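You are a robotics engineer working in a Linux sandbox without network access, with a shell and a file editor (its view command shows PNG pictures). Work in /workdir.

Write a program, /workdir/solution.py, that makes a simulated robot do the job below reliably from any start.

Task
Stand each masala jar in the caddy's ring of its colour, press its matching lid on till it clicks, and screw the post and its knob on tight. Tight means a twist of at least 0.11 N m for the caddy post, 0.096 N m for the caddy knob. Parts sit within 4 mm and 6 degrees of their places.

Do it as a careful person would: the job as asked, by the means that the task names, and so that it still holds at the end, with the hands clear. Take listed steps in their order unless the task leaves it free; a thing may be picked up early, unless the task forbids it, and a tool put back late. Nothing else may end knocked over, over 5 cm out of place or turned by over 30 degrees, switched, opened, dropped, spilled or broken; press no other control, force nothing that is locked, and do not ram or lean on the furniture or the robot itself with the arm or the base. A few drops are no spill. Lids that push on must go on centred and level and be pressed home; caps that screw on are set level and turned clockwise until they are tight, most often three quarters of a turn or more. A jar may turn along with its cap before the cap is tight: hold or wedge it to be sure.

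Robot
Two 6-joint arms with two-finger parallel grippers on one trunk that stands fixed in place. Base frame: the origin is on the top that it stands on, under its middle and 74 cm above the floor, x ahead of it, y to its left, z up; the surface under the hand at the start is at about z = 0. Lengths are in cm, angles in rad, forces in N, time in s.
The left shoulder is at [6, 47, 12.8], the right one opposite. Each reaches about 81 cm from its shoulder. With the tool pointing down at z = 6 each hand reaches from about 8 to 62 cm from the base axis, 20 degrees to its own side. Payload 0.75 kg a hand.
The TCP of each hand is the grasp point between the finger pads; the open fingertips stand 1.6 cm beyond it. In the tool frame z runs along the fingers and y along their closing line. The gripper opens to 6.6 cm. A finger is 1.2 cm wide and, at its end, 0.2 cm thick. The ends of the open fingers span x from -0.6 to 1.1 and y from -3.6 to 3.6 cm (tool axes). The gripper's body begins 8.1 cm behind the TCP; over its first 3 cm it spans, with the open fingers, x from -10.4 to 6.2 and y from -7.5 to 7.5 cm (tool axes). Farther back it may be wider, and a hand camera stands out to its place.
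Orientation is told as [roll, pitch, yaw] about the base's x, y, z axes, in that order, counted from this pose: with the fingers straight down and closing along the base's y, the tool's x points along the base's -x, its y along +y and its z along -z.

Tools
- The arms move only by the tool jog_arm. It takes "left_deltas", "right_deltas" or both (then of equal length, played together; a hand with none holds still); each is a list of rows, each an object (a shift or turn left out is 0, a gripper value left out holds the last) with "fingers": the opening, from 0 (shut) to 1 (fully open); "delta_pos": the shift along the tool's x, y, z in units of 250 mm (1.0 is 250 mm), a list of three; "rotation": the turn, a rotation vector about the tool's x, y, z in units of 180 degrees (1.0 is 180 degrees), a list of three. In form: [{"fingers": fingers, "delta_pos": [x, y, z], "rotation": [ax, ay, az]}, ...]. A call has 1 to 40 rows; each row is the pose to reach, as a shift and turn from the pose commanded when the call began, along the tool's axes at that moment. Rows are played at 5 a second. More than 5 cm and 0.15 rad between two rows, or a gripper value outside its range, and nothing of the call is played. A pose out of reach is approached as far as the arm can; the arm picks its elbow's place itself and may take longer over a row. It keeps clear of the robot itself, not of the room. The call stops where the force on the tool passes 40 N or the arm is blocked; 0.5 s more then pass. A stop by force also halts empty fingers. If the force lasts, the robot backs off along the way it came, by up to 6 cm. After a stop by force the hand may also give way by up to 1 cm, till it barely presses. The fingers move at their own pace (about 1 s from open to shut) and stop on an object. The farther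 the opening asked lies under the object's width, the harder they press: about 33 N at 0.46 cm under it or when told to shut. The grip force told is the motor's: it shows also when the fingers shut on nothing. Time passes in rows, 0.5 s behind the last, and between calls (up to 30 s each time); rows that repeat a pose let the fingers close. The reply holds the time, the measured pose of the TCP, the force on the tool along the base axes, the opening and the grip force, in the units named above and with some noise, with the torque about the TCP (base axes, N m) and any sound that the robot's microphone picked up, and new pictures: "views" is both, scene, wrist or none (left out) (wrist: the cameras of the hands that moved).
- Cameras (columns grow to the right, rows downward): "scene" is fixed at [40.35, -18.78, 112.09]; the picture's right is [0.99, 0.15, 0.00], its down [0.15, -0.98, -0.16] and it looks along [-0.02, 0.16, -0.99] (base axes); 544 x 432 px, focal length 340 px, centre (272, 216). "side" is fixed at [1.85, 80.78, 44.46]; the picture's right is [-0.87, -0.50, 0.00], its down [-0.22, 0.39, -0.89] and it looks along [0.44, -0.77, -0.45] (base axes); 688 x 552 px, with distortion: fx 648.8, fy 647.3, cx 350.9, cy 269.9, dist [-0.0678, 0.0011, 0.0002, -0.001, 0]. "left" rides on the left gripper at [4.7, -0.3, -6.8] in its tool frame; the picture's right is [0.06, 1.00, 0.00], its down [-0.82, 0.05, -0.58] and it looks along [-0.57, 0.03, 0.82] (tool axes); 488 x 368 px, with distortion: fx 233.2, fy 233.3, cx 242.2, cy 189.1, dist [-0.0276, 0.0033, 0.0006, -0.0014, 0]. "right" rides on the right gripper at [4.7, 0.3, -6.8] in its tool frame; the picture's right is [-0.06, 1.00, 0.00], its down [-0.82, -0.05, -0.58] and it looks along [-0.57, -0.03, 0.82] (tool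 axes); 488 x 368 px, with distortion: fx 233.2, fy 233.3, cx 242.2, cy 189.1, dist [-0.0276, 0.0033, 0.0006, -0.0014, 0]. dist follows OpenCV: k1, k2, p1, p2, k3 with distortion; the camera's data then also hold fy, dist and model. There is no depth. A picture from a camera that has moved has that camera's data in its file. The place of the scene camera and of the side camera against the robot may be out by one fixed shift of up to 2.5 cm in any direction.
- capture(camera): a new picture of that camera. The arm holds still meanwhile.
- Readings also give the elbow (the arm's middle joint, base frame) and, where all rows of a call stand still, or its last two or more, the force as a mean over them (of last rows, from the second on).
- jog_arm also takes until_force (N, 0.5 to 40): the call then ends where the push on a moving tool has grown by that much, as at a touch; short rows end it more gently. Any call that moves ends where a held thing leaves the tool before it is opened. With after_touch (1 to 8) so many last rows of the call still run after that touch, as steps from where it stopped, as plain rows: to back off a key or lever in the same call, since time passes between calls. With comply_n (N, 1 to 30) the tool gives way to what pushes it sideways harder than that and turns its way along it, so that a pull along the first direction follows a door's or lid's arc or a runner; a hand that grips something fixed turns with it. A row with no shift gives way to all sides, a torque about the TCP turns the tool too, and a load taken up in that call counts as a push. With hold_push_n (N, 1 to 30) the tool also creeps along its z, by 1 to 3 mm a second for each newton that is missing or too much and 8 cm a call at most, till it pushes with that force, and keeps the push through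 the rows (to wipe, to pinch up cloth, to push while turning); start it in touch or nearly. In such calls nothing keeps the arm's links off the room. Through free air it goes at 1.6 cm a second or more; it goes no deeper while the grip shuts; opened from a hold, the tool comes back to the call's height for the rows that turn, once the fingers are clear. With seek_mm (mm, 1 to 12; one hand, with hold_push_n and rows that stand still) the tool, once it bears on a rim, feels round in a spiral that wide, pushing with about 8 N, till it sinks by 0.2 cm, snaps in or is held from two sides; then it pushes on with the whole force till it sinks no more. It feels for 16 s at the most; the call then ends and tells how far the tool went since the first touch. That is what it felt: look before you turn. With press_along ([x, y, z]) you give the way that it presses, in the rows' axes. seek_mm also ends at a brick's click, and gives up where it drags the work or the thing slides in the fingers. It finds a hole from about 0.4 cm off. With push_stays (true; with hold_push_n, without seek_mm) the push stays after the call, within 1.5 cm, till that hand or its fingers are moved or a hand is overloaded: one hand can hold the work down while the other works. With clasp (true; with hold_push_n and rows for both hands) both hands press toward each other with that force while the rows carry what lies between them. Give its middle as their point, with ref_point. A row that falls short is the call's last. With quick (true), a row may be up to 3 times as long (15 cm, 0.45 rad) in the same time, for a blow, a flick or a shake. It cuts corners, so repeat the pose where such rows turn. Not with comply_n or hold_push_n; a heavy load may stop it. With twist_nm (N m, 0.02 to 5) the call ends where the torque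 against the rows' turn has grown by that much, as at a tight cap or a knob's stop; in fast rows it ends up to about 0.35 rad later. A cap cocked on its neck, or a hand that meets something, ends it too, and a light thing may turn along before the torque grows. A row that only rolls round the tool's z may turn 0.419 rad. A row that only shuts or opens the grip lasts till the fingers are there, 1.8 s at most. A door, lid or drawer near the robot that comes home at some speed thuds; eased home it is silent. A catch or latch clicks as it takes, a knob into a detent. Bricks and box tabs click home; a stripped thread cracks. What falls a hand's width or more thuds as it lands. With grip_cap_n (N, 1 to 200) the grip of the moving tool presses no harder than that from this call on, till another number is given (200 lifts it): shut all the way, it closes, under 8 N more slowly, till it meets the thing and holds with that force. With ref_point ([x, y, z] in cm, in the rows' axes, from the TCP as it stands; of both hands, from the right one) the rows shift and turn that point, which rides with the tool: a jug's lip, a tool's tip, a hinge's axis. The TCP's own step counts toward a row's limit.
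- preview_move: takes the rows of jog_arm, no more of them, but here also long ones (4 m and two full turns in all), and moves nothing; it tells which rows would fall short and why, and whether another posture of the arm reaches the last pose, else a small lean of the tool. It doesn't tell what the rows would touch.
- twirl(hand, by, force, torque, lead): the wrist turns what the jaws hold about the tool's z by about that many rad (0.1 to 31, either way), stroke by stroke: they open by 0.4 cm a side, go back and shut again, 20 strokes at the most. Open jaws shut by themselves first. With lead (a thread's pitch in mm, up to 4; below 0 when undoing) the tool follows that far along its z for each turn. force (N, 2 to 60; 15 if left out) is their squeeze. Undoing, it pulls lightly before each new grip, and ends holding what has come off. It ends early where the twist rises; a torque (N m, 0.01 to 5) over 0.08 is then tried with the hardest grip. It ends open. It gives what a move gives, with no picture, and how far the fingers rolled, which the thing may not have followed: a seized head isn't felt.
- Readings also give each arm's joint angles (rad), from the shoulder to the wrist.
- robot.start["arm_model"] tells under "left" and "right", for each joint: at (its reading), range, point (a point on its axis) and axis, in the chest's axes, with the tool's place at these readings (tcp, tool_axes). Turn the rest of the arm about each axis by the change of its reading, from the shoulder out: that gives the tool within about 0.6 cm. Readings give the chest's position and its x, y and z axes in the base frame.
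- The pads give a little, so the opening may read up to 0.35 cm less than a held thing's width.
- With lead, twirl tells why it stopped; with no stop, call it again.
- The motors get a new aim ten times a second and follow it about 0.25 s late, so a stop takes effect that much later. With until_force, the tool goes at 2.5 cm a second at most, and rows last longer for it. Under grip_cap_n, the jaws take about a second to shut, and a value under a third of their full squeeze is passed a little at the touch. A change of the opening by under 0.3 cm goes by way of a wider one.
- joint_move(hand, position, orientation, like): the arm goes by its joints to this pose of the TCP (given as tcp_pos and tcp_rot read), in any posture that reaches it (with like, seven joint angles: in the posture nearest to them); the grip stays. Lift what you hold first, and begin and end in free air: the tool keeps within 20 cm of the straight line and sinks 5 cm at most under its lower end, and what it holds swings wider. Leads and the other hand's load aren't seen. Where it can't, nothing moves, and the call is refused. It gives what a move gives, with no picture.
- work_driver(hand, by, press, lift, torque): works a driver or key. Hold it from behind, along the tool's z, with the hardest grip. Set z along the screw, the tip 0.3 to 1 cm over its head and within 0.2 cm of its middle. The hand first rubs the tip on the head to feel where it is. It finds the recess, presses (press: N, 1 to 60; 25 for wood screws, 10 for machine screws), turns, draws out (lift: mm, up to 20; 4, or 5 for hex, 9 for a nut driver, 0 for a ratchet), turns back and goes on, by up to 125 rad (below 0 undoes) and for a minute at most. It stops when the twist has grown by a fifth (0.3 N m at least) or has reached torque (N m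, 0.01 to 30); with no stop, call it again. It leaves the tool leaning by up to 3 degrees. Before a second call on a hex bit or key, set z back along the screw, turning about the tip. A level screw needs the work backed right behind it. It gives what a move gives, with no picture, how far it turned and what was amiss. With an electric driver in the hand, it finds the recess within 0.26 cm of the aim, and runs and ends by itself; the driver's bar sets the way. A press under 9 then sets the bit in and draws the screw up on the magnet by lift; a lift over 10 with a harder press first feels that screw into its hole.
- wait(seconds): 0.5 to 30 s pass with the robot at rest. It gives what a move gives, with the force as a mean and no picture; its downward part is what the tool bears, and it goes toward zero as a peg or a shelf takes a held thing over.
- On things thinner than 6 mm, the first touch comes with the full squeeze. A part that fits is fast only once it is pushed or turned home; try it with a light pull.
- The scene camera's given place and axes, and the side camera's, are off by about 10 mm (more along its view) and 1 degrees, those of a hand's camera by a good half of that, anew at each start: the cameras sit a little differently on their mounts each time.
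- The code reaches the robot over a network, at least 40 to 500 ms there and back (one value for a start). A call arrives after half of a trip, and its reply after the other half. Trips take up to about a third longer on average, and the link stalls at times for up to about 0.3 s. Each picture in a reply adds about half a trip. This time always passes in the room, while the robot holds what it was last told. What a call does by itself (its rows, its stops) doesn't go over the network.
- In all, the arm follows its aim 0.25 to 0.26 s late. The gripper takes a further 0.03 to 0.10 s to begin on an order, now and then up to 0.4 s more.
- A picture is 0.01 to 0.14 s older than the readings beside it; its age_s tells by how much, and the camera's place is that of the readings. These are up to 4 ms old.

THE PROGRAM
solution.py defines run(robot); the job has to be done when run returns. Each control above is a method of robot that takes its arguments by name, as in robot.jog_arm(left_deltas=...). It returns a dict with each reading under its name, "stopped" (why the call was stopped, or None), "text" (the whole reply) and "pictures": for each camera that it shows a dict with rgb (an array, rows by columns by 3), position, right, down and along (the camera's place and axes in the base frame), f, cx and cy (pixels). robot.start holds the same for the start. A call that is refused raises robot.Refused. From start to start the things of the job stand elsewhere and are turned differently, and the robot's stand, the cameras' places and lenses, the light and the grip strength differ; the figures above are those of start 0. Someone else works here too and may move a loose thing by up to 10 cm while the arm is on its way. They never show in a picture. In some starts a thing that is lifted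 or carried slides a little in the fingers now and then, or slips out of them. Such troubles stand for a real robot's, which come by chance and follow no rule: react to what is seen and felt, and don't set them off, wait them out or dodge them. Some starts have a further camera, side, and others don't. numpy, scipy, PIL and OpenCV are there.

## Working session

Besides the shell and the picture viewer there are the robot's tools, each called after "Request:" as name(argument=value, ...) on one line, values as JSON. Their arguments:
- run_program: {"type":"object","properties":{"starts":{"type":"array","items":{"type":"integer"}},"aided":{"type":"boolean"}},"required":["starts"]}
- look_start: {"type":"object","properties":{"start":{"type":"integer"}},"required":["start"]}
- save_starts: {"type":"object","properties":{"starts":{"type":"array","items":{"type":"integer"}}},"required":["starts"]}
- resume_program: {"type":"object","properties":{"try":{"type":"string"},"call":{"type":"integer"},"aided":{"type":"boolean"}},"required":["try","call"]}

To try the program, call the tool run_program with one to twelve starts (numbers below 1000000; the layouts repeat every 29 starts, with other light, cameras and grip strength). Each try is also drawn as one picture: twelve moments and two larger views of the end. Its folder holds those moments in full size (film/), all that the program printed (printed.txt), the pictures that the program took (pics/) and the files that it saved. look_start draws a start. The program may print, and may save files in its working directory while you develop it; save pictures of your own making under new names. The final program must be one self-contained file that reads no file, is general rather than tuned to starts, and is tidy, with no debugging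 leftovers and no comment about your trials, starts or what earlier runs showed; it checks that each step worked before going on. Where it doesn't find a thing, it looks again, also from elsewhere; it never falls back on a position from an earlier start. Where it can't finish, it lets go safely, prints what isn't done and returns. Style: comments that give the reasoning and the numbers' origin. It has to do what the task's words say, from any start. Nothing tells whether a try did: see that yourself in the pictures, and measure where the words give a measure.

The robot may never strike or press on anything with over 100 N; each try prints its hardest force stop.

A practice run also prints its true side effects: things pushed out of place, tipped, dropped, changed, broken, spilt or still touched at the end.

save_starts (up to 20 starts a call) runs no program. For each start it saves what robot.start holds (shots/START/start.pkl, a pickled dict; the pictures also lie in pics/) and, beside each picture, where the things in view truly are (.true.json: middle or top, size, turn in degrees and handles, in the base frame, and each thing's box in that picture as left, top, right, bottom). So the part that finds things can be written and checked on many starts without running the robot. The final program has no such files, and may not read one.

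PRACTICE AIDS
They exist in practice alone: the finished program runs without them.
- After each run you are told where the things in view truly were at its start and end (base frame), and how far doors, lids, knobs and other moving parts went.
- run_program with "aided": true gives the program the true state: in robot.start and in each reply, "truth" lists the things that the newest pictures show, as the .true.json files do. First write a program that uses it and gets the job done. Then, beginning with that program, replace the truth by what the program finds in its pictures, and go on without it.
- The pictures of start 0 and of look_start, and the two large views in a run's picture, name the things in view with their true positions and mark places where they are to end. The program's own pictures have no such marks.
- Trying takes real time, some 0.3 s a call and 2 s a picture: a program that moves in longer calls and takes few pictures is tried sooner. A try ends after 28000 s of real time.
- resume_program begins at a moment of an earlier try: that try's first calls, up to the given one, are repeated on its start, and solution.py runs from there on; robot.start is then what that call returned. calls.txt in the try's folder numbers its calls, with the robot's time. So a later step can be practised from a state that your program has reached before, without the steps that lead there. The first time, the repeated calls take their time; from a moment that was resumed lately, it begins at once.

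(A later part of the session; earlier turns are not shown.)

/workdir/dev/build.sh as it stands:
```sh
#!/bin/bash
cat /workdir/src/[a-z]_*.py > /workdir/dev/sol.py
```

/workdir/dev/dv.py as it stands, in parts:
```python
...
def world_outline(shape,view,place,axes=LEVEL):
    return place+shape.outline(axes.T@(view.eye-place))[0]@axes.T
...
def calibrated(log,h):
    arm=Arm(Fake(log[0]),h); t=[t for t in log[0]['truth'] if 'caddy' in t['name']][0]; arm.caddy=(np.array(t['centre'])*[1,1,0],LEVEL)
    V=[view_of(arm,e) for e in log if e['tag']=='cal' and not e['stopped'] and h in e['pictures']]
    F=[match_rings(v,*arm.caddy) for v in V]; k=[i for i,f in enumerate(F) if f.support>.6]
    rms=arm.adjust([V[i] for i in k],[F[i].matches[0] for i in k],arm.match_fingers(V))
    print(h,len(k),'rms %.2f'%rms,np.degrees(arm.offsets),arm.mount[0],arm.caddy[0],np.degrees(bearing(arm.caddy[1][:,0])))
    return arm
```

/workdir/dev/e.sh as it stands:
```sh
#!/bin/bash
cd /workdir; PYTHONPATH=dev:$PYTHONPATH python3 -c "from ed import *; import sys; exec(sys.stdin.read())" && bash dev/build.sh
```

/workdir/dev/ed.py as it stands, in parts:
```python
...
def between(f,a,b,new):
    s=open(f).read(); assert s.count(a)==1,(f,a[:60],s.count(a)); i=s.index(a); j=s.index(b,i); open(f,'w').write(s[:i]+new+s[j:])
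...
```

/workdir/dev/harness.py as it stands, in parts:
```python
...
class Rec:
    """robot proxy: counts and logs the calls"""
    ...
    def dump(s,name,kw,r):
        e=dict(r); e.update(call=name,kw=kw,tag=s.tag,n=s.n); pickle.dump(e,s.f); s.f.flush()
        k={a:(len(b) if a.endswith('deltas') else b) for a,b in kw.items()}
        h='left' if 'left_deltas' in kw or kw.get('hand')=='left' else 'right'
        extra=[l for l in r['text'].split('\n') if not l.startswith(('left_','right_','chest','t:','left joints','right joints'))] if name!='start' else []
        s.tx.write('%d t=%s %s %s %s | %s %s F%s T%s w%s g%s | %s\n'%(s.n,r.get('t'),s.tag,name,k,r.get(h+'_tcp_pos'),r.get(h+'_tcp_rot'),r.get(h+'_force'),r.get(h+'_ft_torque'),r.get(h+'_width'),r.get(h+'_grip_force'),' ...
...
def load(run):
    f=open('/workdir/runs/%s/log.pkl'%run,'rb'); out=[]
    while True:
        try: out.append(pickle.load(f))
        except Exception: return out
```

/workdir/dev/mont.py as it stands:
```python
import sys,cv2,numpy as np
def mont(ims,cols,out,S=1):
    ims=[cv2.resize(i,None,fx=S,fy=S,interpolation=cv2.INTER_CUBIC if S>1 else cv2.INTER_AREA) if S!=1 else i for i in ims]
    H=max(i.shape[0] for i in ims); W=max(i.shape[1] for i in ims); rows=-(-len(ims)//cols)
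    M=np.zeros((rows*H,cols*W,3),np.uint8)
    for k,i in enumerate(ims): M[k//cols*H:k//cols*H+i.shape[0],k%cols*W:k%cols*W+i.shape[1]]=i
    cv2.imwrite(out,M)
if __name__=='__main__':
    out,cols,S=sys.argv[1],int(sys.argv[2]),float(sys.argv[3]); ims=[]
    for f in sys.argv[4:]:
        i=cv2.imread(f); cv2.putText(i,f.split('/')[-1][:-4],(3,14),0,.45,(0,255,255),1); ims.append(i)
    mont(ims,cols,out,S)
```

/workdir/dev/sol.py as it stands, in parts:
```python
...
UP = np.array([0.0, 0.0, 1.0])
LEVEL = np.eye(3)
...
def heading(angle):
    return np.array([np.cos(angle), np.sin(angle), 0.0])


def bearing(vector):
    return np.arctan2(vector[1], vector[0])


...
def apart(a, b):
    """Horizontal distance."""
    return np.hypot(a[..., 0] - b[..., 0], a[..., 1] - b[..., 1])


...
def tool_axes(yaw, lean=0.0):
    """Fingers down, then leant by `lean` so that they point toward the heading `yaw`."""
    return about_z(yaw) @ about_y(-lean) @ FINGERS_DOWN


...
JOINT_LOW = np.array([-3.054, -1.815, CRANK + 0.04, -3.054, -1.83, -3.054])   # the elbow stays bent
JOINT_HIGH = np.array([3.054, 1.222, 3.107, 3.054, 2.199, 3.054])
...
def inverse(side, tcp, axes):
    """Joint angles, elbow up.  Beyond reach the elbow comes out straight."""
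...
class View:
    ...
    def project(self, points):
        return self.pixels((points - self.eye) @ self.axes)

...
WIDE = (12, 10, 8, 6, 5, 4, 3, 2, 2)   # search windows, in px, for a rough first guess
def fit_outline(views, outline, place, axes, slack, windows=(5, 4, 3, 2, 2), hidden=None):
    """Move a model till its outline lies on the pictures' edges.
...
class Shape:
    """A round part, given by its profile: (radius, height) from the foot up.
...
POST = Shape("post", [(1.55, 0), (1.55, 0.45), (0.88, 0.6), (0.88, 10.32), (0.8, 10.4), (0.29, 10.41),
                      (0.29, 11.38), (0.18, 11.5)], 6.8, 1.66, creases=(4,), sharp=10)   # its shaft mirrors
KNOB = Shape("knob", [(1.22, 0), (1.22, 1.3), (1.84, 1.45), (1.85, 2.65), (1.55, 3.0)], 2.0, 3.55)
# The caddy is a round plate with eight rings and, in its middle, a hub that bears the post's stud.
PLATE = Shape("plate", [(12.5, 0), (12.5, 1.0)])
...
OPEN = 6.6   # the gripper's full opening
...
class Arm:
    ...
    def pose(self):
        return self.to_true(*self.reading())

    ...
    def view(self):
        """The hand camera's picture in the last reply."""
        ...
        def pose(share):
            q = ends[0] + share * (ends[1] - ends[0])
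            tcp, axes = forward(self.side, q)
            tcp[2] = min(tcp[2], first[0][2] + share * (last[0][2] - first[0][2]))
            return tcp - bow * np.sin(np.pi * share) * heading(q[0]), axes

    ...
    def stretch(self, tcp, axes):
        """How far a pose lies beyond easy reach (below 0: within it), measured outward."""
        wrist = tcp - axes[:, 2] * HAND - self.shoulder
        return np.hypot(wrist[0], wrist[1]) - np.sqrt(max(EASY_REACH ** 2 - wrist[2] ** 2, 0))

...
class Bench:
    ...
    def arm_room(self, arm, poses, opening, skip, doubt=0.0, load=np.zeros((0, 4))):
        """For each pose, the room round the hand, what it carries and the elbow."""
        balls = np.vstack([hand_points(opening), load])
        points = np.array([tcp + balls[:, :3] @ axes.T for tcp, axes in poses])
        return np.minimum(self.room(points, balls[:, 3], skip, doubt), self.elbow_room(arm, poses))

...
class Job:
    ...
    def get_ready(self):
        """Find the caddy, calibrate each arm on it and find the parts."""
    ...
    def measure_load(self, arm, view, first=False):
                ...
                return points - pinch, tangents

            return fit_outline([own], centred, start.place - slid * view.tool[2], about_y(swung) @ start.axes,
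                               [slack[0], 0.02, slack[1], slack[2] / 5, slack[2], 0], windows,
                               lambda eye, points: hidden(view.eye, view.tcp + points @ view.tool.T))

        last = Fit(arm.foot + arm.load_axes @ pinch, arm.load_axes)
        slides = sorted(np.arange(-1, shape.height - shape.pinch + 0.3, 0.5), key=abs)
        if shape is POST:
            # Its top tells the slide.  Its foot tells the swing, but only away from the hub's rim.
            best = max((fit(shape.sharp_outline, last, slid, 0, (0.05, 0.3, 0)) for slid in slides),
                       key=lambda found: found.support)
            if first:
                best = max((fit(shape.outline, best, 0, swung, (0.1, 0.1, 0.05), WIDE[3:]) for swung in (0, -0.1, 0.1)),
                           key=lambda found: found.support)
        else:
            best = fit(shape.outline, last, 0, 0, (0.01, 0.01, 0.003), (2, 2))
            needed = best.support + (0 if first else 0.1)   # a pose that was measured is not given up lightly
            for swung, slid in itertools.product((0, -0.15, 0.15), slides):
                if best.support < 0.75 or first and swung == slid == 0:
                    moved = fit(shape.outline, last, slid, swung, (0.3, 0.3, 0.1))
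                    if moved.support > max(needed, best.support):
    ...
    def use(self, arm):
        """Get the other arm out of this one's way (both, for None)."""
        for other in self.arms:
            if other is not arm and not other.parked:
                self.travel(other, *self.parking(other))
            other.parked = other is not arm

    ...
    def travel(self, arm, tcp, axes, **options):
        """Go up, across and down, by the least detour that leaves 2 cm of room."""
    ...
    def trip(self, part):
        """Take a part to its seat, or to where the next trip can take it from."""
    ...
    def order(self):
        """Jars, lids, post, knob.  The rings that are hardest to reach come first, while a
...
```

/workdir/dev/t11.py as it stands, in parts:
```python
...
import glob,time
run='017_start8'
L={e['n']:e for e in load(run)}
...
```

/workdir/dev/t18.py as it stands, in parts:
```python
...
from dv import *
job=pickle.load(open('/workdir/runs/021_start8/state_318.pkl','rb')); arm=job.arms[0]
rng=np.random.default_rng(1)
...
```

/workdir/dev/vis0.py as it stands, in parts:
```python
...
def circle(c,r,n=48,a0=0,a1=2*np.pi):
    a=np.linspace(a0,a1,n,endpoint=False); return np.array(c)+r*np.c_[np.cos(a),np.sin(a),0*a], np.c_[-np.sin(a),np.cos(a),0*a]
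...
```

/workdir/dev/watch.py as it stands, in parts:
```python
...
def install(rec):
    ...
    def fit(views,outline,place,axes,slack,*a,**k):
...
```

View /tmp/m.png

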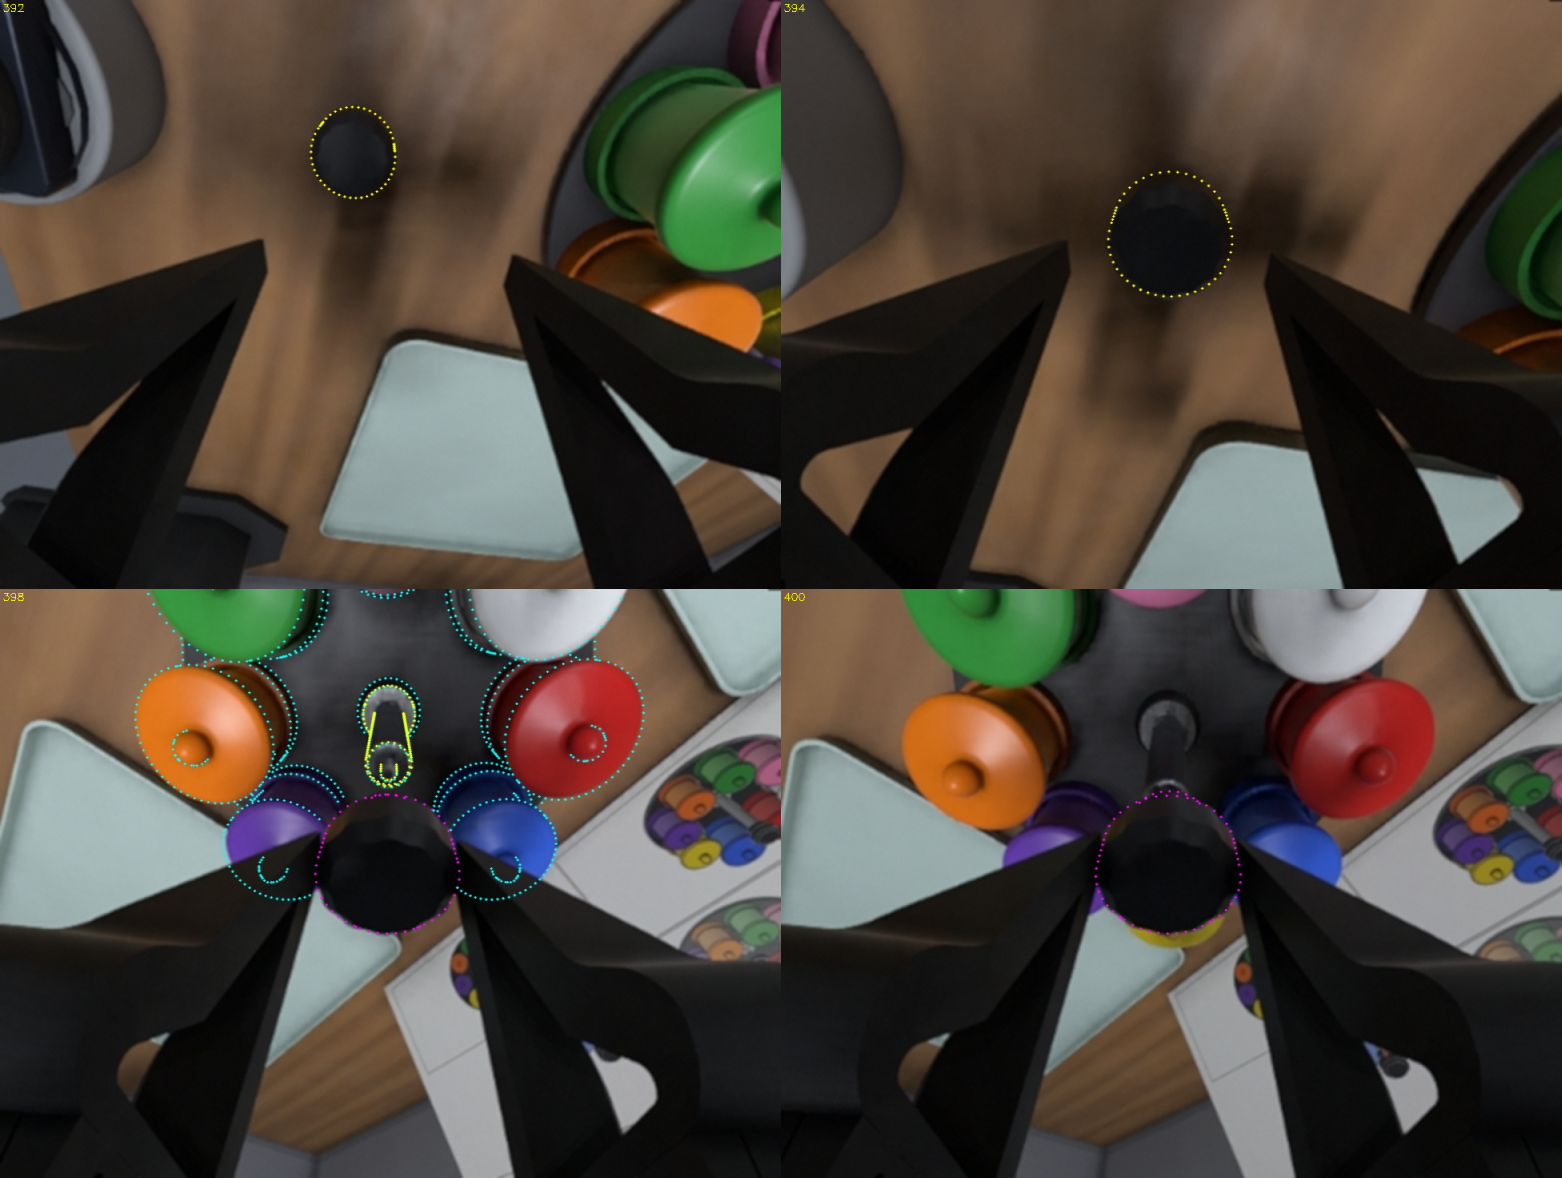

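```bash
cd /workdir; cat > dev/t19.py <<'EOF'
from watch import *
from dv import *
L={e['n']:e for e in load('026_start8')}
job=pickle.load(open('/workdir/runs/026_start8/state_377.pkl','rb'))
ims=[]
def add(arm,e,place,half=3.2):
    arm.reply=e; v=arm.view(); c=v.project(place+1.5*UP); d=np.linalg.norm(place+1.5*UP-v.eye); h=int(233*half/d)
    if not(h<c[0]<488-h and h<c[1]<368-h) or v.clear[int(c[1]),int(c[0])]<.5: return
    x0,y0=int(c[0])-h,int(c[1])-h; S=420/(2*h)
    im=cv2.resize(v.rgb[y0:y0+2*h,x0:x0+2*h],(420,420),interpolation=cv2.INTER_CUBIC)
    im=(255*np.clip(im/160.,0,1)**.55).astype(np.uint8)[...,::-1].copy()
    for u in (v.project(world_outline(KNOB,v,place))+.5-[x0,y0])*S: cv2.circle(im,tuple(np.int32(u)),1,(0,255,255),-1)
    cv2.putText(im,'%d el %.0f'%(e['n'],np.degrees(np.arcsin((v.eye[2]-1.5)/d))),(3,14),0,.5,(0,0,255)); ims.append(im)
p=np.array([26.581,-46.825,0.134])
for n in (379,381): add(job.arms[1],L[n],p)
add(job.arms[1],L[390],np.array([15.164,0.147,0.434]))
for n in (392,394): add(job.arms[0],L[n],np.array([15.151,0.243,0.376]))
for run in ('015_start8','017_start8','021_start8'):
  for e in load(run):
    if 'right' in (e.get('pictures') or {}) and e['n']>14 and e['right_width']>3:
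        a=job.arms[1]; a.reply=e; tcp=a.pose[0]
        if 6<apart(tcp,p)<22 and tcp[2]<22 and len(ims)<12: add(a,e,p)
while len(ims)%4: ims.append(0*ims[0])
cv2.imwrite('/tmp/m.png',np.vstack([np.hstack(ims[i:i+4]) for i in range(0,len(ims),4)]))
EOF
python3 dev/t19.py
```

```text
Traceback (most recent call last):
  File "/workdir/dev/t19.py", line 16, in <module>
    add(job.arms[1],L[390],np.array([15.164,0.147,0.434]))
    ~~~^^^^^^^^^^^^^^^^^^^^^^^^^^^^^^^^^^^^^^^^^^^^^^^^^^^
  File "/workdir/dev/t19.py", line 7, in add
    arm.reply=e; v=arm.view(); c=v.project(place+1.5*UP); d=np.linalg.norm(place+1.5*UP-v.eye); h=int(233*half/d)
                   ~~~~~~~~^^
  File "/workdir/dev/sol.py", line 484, in view
    self.picture = self.reply["pictures"][self.side]
                   ~~~~~~~~~~~~~~~~~~~~~~^^^^^^^^^^^
KeyError: 'right'
```

View /tmp/m.png

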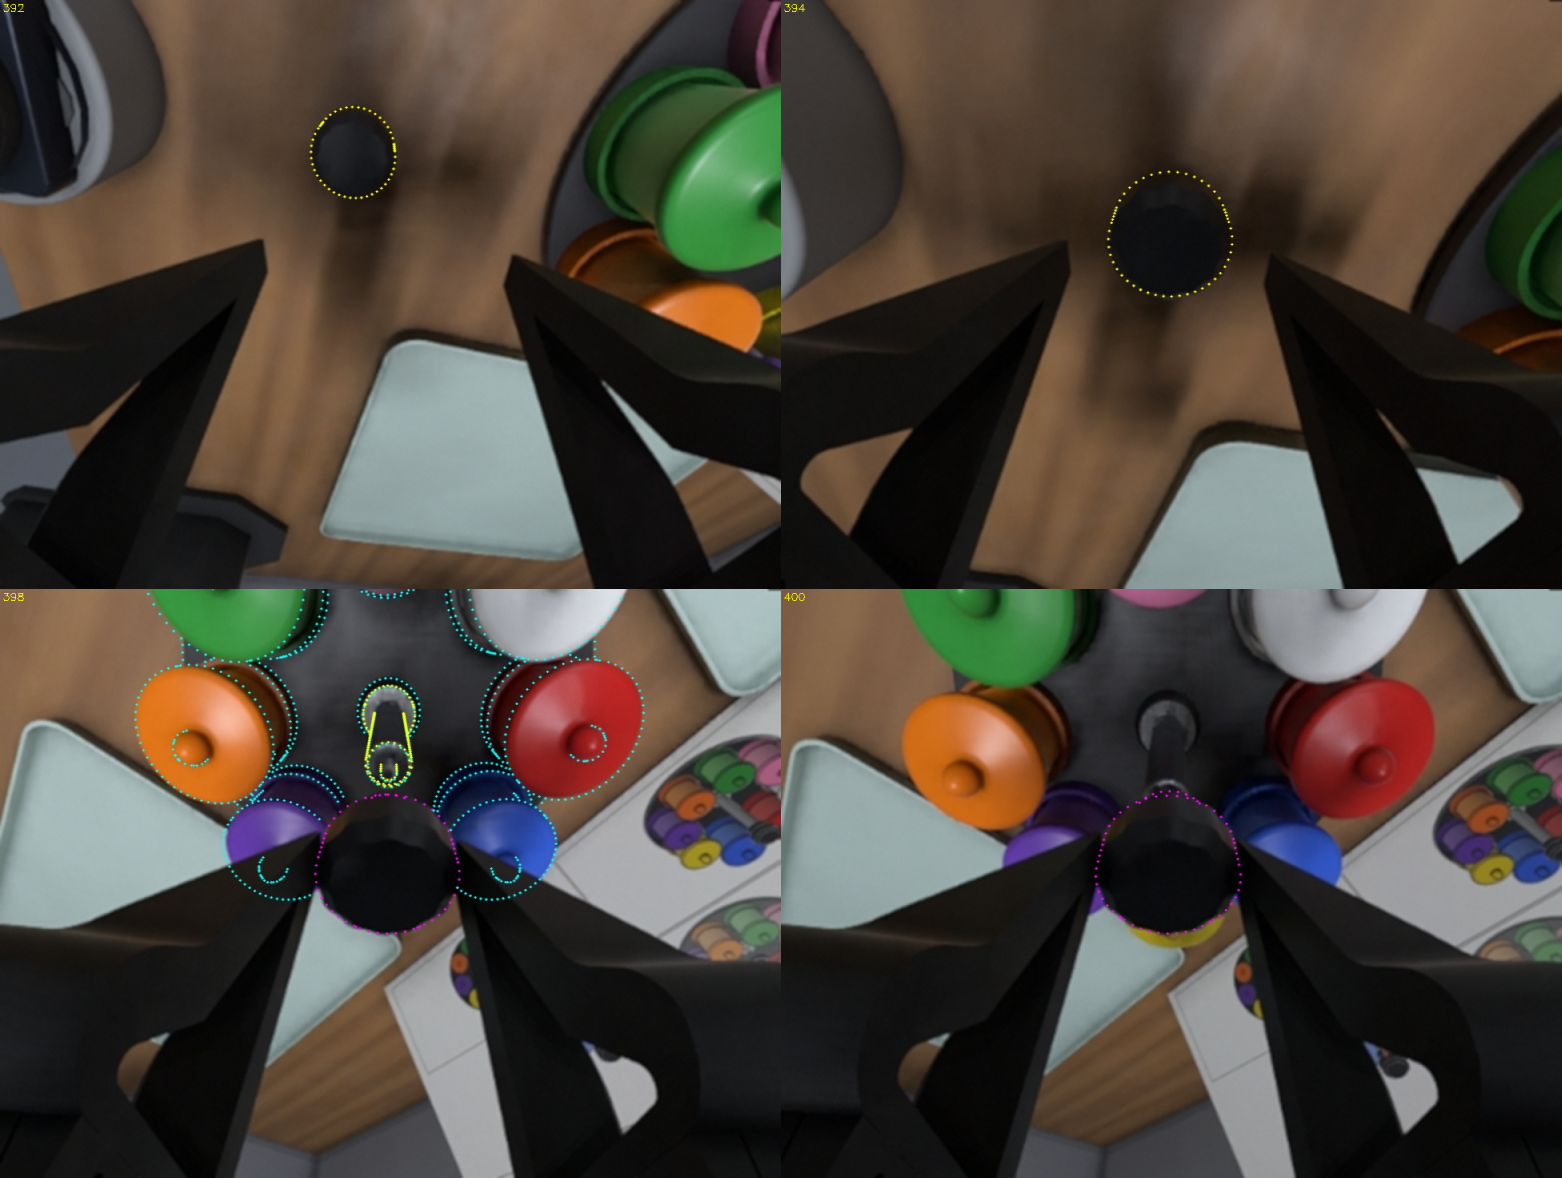

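```bash
cd /workdir; sed -i 's/L\[390\]/L[389]/' dev/t19.py; rm /tmp/m.png; python3 dev/t19.py
```

```text
(no output)
```

View /tmp/m.png

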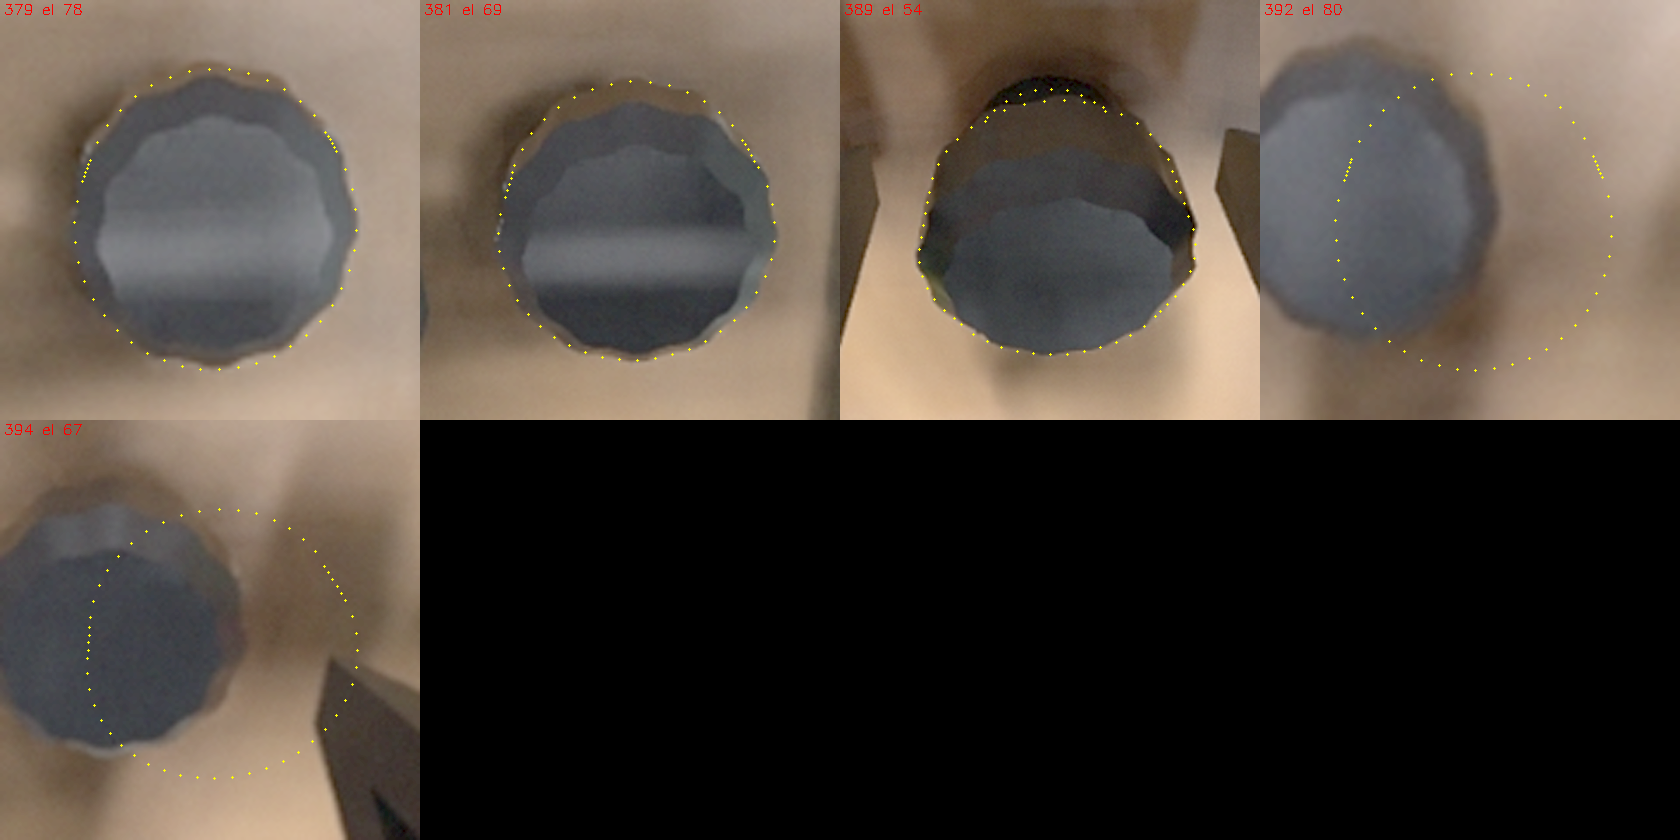

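```bash
cd /workdir; ls runs/017_start8/*.pkl | head -20; cat > solution.py <<'EOF'
import sys; sys.path.insert(0,'/workdir/dev')
from watch import *
def run(robot):
    rec=Rec(robot); install(rec); job=Job(rec); job.get_ready()
    pickle.dump(job,open('state_%d.pkl'%rec.n,'wb'))
    part=job.bench.part(KNOB); arm=job.arms[int(part.place[1]<0)]; job.use(arm); rec.tag='knob'; n=0
    for d,z in ((13,6.5),(4,6),(0,7)):
        k=0
        for yaw in bearing(part.place-arm.shoulder)+np.array([0,-1,1,-2,2]):
            pose=(part.place*[1,1,0]-d*heading(yaw)+z*UP,tool_axes(yaw)); q=inverse(arm.side,*pose)
            if k<2 and arm.stretch(*pose)<0 and job.bench.arm_room(arm,[pose],OPEN,None)[0]>1 and (q>JOINT_LOW+.15).all() and (q<JOINT_HIGH-.15).all():
                job.travel(arm,*pose,fingers=OPEN,look=True); k+=1; print(rec.n,d,z,yaw)
    job.use(None)
EOF
```

```text
runs/017_start8/log.pkl
runs/017_start8/state_110.pkl
runs/017_start8/state_125.pkl
runs/017_start8/state_141.pkl
runs/017_start8/state_156.pkl
runs/017_start8/state_27.pkl
runs/017_start8/state_42.pkl
runs/017_start8/state_63.pkl
runs/017_start8/state_76.pkl
runs/017_start8/state_94.pkl
```

Request:
run_program(starts=[8,3])

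```text
start 8: the program ran to its end; ended at 108 s after 33 calls; force stops 0; side effects: none; picture: runs/027_start8/film.png
truly, at the start (base frame, cm): spice caddy middle [37.1, 3.5, 1.5], turned -92.0 degrees; masala jar middle [37.1, -17.5, 3.6], turned -90.0 degrees; masala jar middle [46.9, 24.5, 3.6], turned -50.0 degrees; masala jar middle [13.6, 28.4, 3.2], turned 63.0 degrees; masala jar middle [48.8, -27.3, 3.6], turned 123.0 degrees; masala jar middle [42.7, 54.1, 3.2], turned 113.0 degrees; masala jar middle [56.5, -41.4, 3.2], turned 58.0 degrees; masala jar middle [37.3, 43.3, 3.6], turned 172.0 degrees; masala jar middle [46.9, -17.5, 3.6], turned -170.0 degrees; masala jar lid middle [27.2, 29.4, 1.9], turned -31.0 degrees; masala jar lid middle [7.2, -29.2, 1.5], turned 118.0 degrees; masala jar lid middle [27.3, -36.5, 1.9], turned -90.0 degrees; masala jar lid middle [32.4, 52.5, 1.5], turned 7.0 degrees; masala jar lid middle [37.0, -36.3, 1.9], turned -134.0 degrees; masala jar lid middle [27.3, 43.5, 1.9], turned -90.0 degrees; masala jar lid middle [27.9, -20.4, 1.9], turned 1.0 degrees
truly, at the end (base frame, cm): spice caddy middle [37.1, 3.5, 1.5], turned -92.0 degrees; masala jar middle [37.1, -17.5, 3.6], turned -90.0 degrees; masala jar middle [46.9, 24.5, 3.6], turned -50.0 degrees; masala jar middle [13.6, 28.4, 3.2], turned 63.0 degrees; masala jar middle [48.8, -27.3, 3.6], turned 123.0 degrees; masala jar middle [42.7, 54.1, 3.2], turned 113.0 degrees; masala jar middle [56.5, -41.4, 3.2], turned 58.0 degrees; masala jar middle [37.3, 43.3, 3.6], turned 172.0 degrees; masala jar middle [46.9, -17.5, 3.6], turned -170.0 degrees; masala jar lid middle [27.2, 29.4, 1.9], turned -31.0 degrees; masala jar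 lid middle [7.2, -29.2, 1.5], turned 118.0 degrees; masala jar lid middle [27.3, -36.5, 1.9], turned -90.0 degrees; masala jar lid middle [32.4, 52.5, 1.5], turned 7.0 degrees; masala jar lid middle [37.0, -36.3, 1.9], turned -134.0 degrees; masala jar lid middle [27.3, 43.5, 1.9], turned -90.0 degrees; masala jar lid middle [27.9, -20.4, 1.9], turned 1.0 degrees
28 13 6.5 -1.9896887960002445
29 4 6 0.010311203999755434
30 4 6 -0.9896887960002446
31 0 7 0.010311203999755434
32 0 7 1.0103112039997555

start 3: the program ran to its end; ended at 103 s after 33 calls; force stops 0; side effects: none; picture: runs/027_start3/film.png
truly, at the start (base frame, cm): spice caddy middle [39.6, 3.5, 1.5], turned -90.0 degrees; masala jar middle [35.7, -35.3, 3.6], turned -23.0 degrees; masala jar middle [61.1, 32.6, 3.2], turned 30.0 degrees; masala jar middle [37.8, 27.7, 3.6], turned -43.0 degrees; masala jar middle [46.9, -27.0, 3.6], turned 30.0 degrees; masala jar middle [38.9, 56.6, 3.2], turned -95.0 degrees; masala jar middle [34.3, -46.4, 3.2], turned 155.0 degrees; masala jar middle [47.9, 39.2, 3.6], turned 1.0 degrees; masala jar middle [46.9, -17.5, 3.6], turned -170.0 degrees; masala jar lid middle [26.4, 55.0, 1.5], turned 129.0 degrees; masala jar lid middle [27.3, -27.0, 1.9], turned -90.0 degrees; masala jar lid middle [14.8, -21.2, 1.5], turned 32.0 degrees; masala jar lid middle [15.0, 33.2, 1.5], turned 36.0 degrees; masala jar lid middle [44.5, -36.6, 1.9], turned 2.0 degrees; masala jar lid middle [33.2, 43.1, 1.9], turned 170.0 degrees; masala jar lid middle [17.7, 8.1, 1.5], turned 30.0 degrees
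truly, at the end (base frame, cm): spice caddy middle [39.6, 3.5, 1.5], turned -90.0 degrees; masala jar middle [35.7, -35.3, 3.6], turned -23.0 degrees; masala jar middle [61.1, 32.6, 3.2], turned 30.0 degrees; masala jar middle [37.8, 27.7, 3.6], turned -43.0 degrees; masala jar middle [46.9, -27.0, 3.6], turned 30.0 degrees; masala jar middle [38.9, 56.6, 3.2], turned -95.0 degrees; masala jar middle [34.3, -46.4, 3.2], turned 155.0 degrees; masala jar middle [47.9, 39.2, 3.6], turned 1.0 degrees; masala jar middle [46.9, -17.5, 3.6], turned -170.0 degrees; masala jar lid middle [26.4, 55.0, 1.5], turned 129.0 degrees; masala jar lid middle [27.3, -27.0, 1.9], turned -90.0 degrees; masala jar lid middle [14.8, -21.2, 1.5], turned 32.0 degrees; masala jar lid middle [15.0, 33.2, 1.5], turned 36.0 degrees; masala jar lid middle [44.5, -36.6, 1.9], turned 2.0 degrees; masala jar lid middle [33.2, 43.1, 1.9], turned 170.0 degrees; masala jar lid middle [17.7, 8.1, 1.5], turned 30.0 degrees
28 13 6.5 1.3214024207560926
29 4 6 0.3214024207560925
30 4 6 -0.6785975792439075
31 0 7 -0.6785975792439075
32 0 7 -1.6785975792439074
```

```bash
cd /workdir; cat > dev/t20.py <<'EOF'
from watch import *
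from dv import *
def shape_of(x): return Shape('k',[(x[0],0),(x[0],x[1]),(x[2],x[1]+0.02),(x[2],x[3]),(x[4],x[5])])
V=[]
for run in ('027_start8','027_start3'):
    job=pickle.load(open('/workdir/runs/%s/state_27.pkl'%run,'rb')); part=job.bench.part(KNOB); arm=job.arms[int(part.place[1]<0)]
    for e in load(run):
        if e['tag']=='knob' and arm.side in (e.get('pictures') or {}):
            arm.reply=e; V.append([arm.view(),part.place.copy(),'%s %d'%(run[-1],e['n'])])
x=np.array([1.22,1.6,1.83,2.95,1.5,3.3])
if len(sys.argv)>1: x=np.array(eval(sys.argv[1]))
ims=[]; S=shape_of(x)
for v,p,name in V:
    f=max((fit_outline([v],S.outline,p*[1,1,0]+s,LEVEL,[.5,.5,.2,0,0,0],WIDE) for s in np.mgrid[-1:2,-1:2,0:1].reshape(3,-1).T*.6),key=lambda f:f.support); place=f.place
    print(name,place,'%.2f'%f.support)
    c=v.project(place+1.6*UP); d=np.linalg.norm(place+1.5*UP-v.eye); h=int(233*3./d)
    x0,y0=int(c[0])-h,int(c[1])-h; Z=360/(2*h)
    im=cv2.resize(v.rgb[y0:y0+2*h,x0:x0+2*h],(360,360),interpolation=cv2.INTER_CUBIC)
    im=(255*np.clip(im/160.,0,1)**.55).astype(np.uint8)[...,::-1].copy()
    for u in (v.project(world_outline(S,v,place))+.5-[x0,y0])*Z: cv2.circle(im,tuple(np.int32(u)),1,(0,255,255),-1)
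    cv2.putText(im,'%s el %.0f'%(name,np.degrees(np.arcsin((v.eye[2]-1.5)/d))),(3,14),0,.5,(0,0,255)); ims.append(im)
cv2.imwrite('/tmp/m.png',np.vstack([np.hstack(ims[i:i+5]) for i in range(0,len(ims),5)]))
EOF
rm /tmp/m.png; python3 dev/t20.py
```

```text
8 28 [ 26.715 -46.773  -0.141] 0.75
8 29 [ 26.451 -46.755  -0.127] 0.68
8 30 [ 26.55  -46.706  -0.113] 0.65
8 31 [ 26.465 -46.826  -0.025] 0.69
8 32 [ 26.469 -46.878  -0.015] 0.59
3 28 [ 60.463 -28.736  -0.053] 0.73
3 29 [ 60.416 -28.705   0.041] 0.69
3 30 [ 60.463 -28.607   0.007] 0.75
3 31 [ 60.656 -28.647  -0.033] 0.83
3 32 [ 60.576 -28.688  -0.034] 0.78
```

View /tmp/m.png

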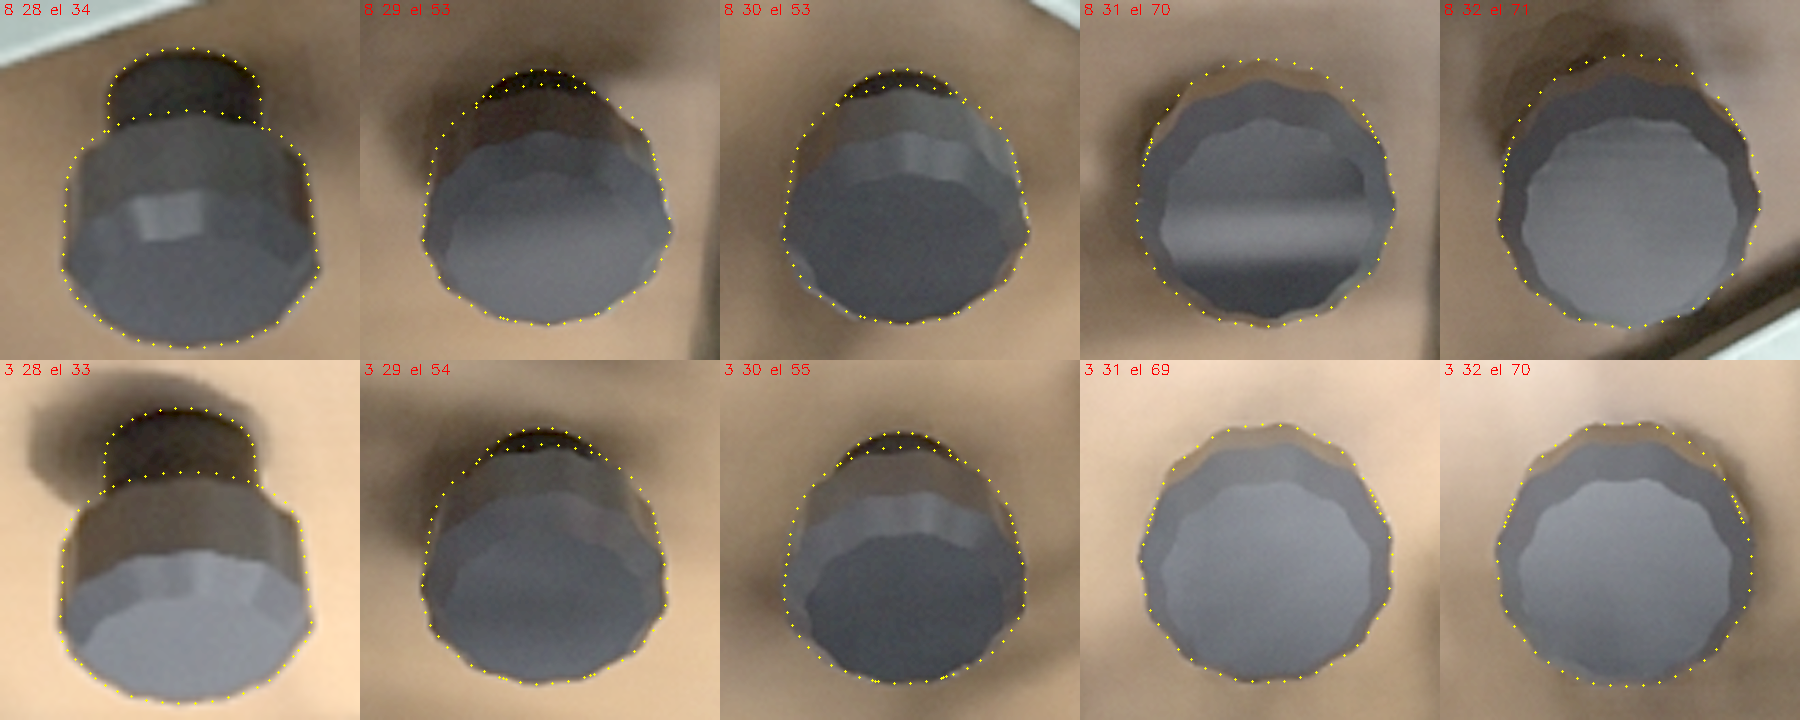

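```bash
cd /workdir; dev/e.sh <<'EOF'
between(C,'KNOB = Shape(','# The caddy is a round','KNOB = Shape("knob", [(1.22, 0), (1.22, 1.6), (1.82, 1.62), (1.82, 2.95), (1.5, 3.3)], 2.1, 3.62)\n')
sub(G,'''        if shape is POST:
            # Its top tells the slide.  Its foot tells the swing, but only away from the hub's rim.
            best = max((fit(shape.sharp_outline, last, slid, 0, (0.05, 0.3, 0)) for slid in slides),
                       key=lambda found: found.support)
            if first:
''','''        if shape in (POST, KNOB):
            # The knob's round outline shows no swing; the post's foot does, but not over the hub's rim.
            best = max((fit(shape.sharp_outline, last, slid, 0, (0.07 if first else 0.02, 0.3, 0)) for slid in slides),
                       key=lambda found: found.support)
            if first and shape is POST:
''')
EOF
cat > solution.py <<'EOF'
import sys; sys.path.insert(0,'/workdir/dev')
from watch import *
def run(robot):
    rec=Rec(robot); install(rec); job=Job(rec); job.get_ready()
    for part in job.order()[-2:]:
        for k in range(4):
            if part.seat is None: job.trip(part)
    job.use(None)
EOF
```

```text
(no output)
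```

Request:
run_program(starts=[8,5])

```text
start 8: the program crashed; ended at 264 s after 114 calls; force stops 0; side effects: sc knob is still touched; picture: runs/028_start8/film.png
truly, at the start (base frame, cm): spice caddy middle [37.1, 3.5, 1.5], turned -92.0 degrees; masala jar middle [37.1, -17.5, 3.6], turned -90.0 degrees; masala jar middle [46.9, 24.5, 3.6], turned -50.0 degrees; masala jar middle [13.6, 28.4, 3.2], turned 63.0 degrees; masala jar middle [48.8, -27.3, 3.6], turned 123.0 degrees; masala jar middle [42.7, 54.1, 3.2], turned 113.0 degrees; masala jar middle [56.5, -41.4, 3.2], turned 58.0 degrees; masala jar middle [37.3, 43.3, 3.6], turned 172.0 degrees; masala jar middle [46.9, -17.5, 3.6], turned -170.0 degrees; masala jar lid middle [27.2, 29.4, 1.9], turned -31.0 degrees; masala jar lid middle [7.2, -29.2, 1.5], turned 118.0 degrees; masala jar lid middle [27.3, -36.5, 1.9], turned -90.0 degrees; masala jar lid middle [32.4, 52.5, 1.5], turned 7.0 degrees; masala jar lid middle [37.0, -36.3, 1.9], turned -134.0 degrees; masala jar lid middle [27.3, 43.5, 1.9], turned -90.0 degrees; masala jar lid middle [27.9, -20.4, 1.9], turned 1.0 degrees
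truly, at the end (base frame, cm): spice caddy middle [36.9, 3.7, 1.5], turned -92.0 degrees; masala jar middle [37.1, -17.5, 3.6], turned -90.0 degrees; masala jar middle [46.9, 24.5, 3.6], turned -50.0 degrees; masala jar middle [13.6, 28.4, 3.2], turned 63.0 degrees; masala jar middle [48.8, -27.3, 3.6], turned 123.0 degrees; masala jar middle [42.7, 54.1, 3.2], turned 113.0 degrees; masala jar middle [56.5, -41.4, 3.2], turned 58.0 degrees; masala jar middle [37.3, 43.3, 3.6], turned 172.0 degrees; masala jar middle [46.9, -17.5, 3.6], turned -170.0 degrees; masala jar lid middle [27.2, 29.4, 1.9], turned -31.0 degrees; masala jar lid middle [7.2, -29.2, 1.5], turned 118.0 degrees; masala jar lid middle [27.3, -36.5, 1.9], turned -90.0 degrees; masala jar lid middle [32.4, 52.5, 1.5], turned 7.0 degrees; masala jar lid middle [37.0, -36.3, 1.9], turned -134.0 degrees; masala jar lid middle [27.3, 43.5, 1.9], turned -90.0 degrees; masala jar lid middle [27.9, -20.4, 1.9], turned 1.0 degrees
2.4 False 0.031 [36.57   3.086  2.135] [-4.0, 5.0, -1.6]
[0]
7.4 False 0.072 [36.543  3.219  2.006] [1.9, -1.0, 2.7]
[0]
12.2 False 0.003 [36.416  3.298  1.963] [-1.5, 2.0, 0.8]
[0]
17.2 False 0.046 [36.413  3.297  1.864] [2.6, -5.1, 0.6]
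[0]
19.2 True -0.133 [36.413  3.294  1.867] [-1.3, 1.3, -4.5]
[0.    0.134 0.025 0.148 0.221]
Traceback (most recent call last):
  File "solution.py", line 7, in run
    if part.seat is None: job.trip(part)
                          ~~~~~~~~^^^^^^
  File "/workdir/dev/watch.py", line 41, in g
    try: r=f(self,*a,**k)
           ~^^^^^^^^^^^^^
  File "/workdir/dev/sol.py", line 1375, in trip
    self.screw(arm, goal, self.find_thread(arm, goal, axes), tool_axes(end_yaw, lean))
                          ~~~~~~~~~~~~~~~~^^^^^^^^^^^^^^^^^
  File "/workdir/dev/watch.py", line 41, in g
    try: r=f(self,*a,**k)
           ~^^^^^^^^^^^^^
  File "/workdir/dev/sol.py", line 1290, in find_thread
    raise Trouble(f"the {arm.load.name} did not find its stud")
sol.Trouble: the knob did not find its stud

start 5: the program crashed; ended at 292 s after 127 calls; force stops 0; side effects: sc knob is still touched; picture: runs/028_start5/film.png
truly, at the start (base frame, cm): spice caddy middle [39.6, -1.5, 1.5], turned -90.0 degrees; masala jar middle [41.8, -55.5, 3.2], turned 155.0 degrees; masala jar middle [66.0, 29.4, 3.2], turned -35.0 degrees; masala jar middle [40.6, 35.7, 3.6], turned -81.0 degrees; masala jar middle [27.9, -51.4, 3.2], turned -161.0 degrees; masala jar middle [39.0, 49.0, 3.2], turned -73.0 degrees; masala jar middle [37.1, -41.5, 3.6], turned 110.0 degrees; masala jar middle [37.1, 19.5, 3.6], turned 150.0 degrees; masala jar middle [60.2, -31.7, 3.2], turned 63.0 degrees; masala jar lid middle [27.3, 29.0, 1.9], turned -90.0 degrees; masala jar lid middle [27.3, -32.0, 1.9], turned -90.0 degrees; masala jar lid middle [27.3, -41.5, 1.9], turned -90.0 degrees; masala jar lid middle [47.0, 22.4, 1.9], turned 55.0 degrees; masala jar lid middle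 [44.3, -24.3, 1.9], turned -80.0 degrees; masala jar lid middle [26.6, 40.3, 1.9], turned 160.0 degrees; masala jar lid middle [18.0, -4.5, 1.5], turned -179.0 degrees
truly, at the end (base frame, cm): spice caddy middle [39.4, -1.7, 1.5], turned -93.0 degrees; masala jar middle [41.8, -55.5, 3.2], turned 155.0 degrees; masala jar middle [66.0, 29.4, 3.2], turned -35.0 degrees; masala jar middle [40.6, 35.7, 3.6], turned -81.0 degrees; masala jar middle [27.9, -51.4, 3.2], turned -161.0 degrees; masala jar middle [39.0, 49.0, 3.2], turned -73.0 degrees; masala jar middle [37.1, -41.5, 3.6], turned 110.0 degrees; masala jar middle [37.1, 19.5, 3.6], turned 150.0 degrees; masala jar middle [60.2, -31.7, 3.2], turned 63.0 degrees; masala jar lid middle [27.3, 29.0, 1.9], turned -90.0 degrees; masala jar lid middle [27.3, -32.0, 1.9], turned -90.0 degrees; masala jar lid middle [27.3, -41.5, 1.9], turned -90.0 degrees; masala jar lid middle [47.0, 22.4, 1.9], turned 55.0 degrees; masala jar lid middle [44.3, -24.3, 1.9], turned -80.0 degrees; masala jar lid middle [26.6, 40.3, 1.9], turned 160.0 degrees; masala jar lid middle [18.0, -4.5, 1.5], turned -179.0 degrees
2.4 False 0.014 [40.285 -1.856  2.24 ] [-6.8, -9.2, -6.6]
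[0]
7.4 False 0.004 [40.289 -1.832  2.132] [5.8, 8.7, 6.5]
[0]
12.3 False 0.025 [40.264 -1.905  2.084] [2.7, 2.4, 7.2]
[0]
17.3 False 0.028 [40.258 -1.878  1.98 ] [3.9, 5.1, 4.6]
[0]
19.3 True -0.051 [40.269 -1.861  1.978] [2.6, 3.0, -0.1]
[0.    0.106 0.166 0.184 0.131 0.206]
Traceback (most recent call last):
  File "solution.py", line 7, in run
    if part.seat is None: job.trip(part)
                          ~~~~~~~~^^^^^^
  File "/workdir/dev/watch.py", line 41, in g
    try: r=f(self,*a,**k)
           ~^^^^^^^^^^^^^
  File "/workdir/dev/sol.py", line 1375, in trip
    self.screw(arm, goal, self.find_thread(arm, goal, axes), tool_axes(end_yaw, lean))
                          ~~~~~~~~~~~~~~~~^^^^^^^^^^^^^^^^^
  File "/workdir/dev/watch.py", line 41, in g
    try: r=f(self,*a,**k)
           ~^^^^^^^^^^^^^
  File "/workdir/dev/sol.py", line 1290, in find_thread
    raise Trouble(f"the {arm.load.name} did not find its stud")
sol.Trouble: the knob did not find its stud
```

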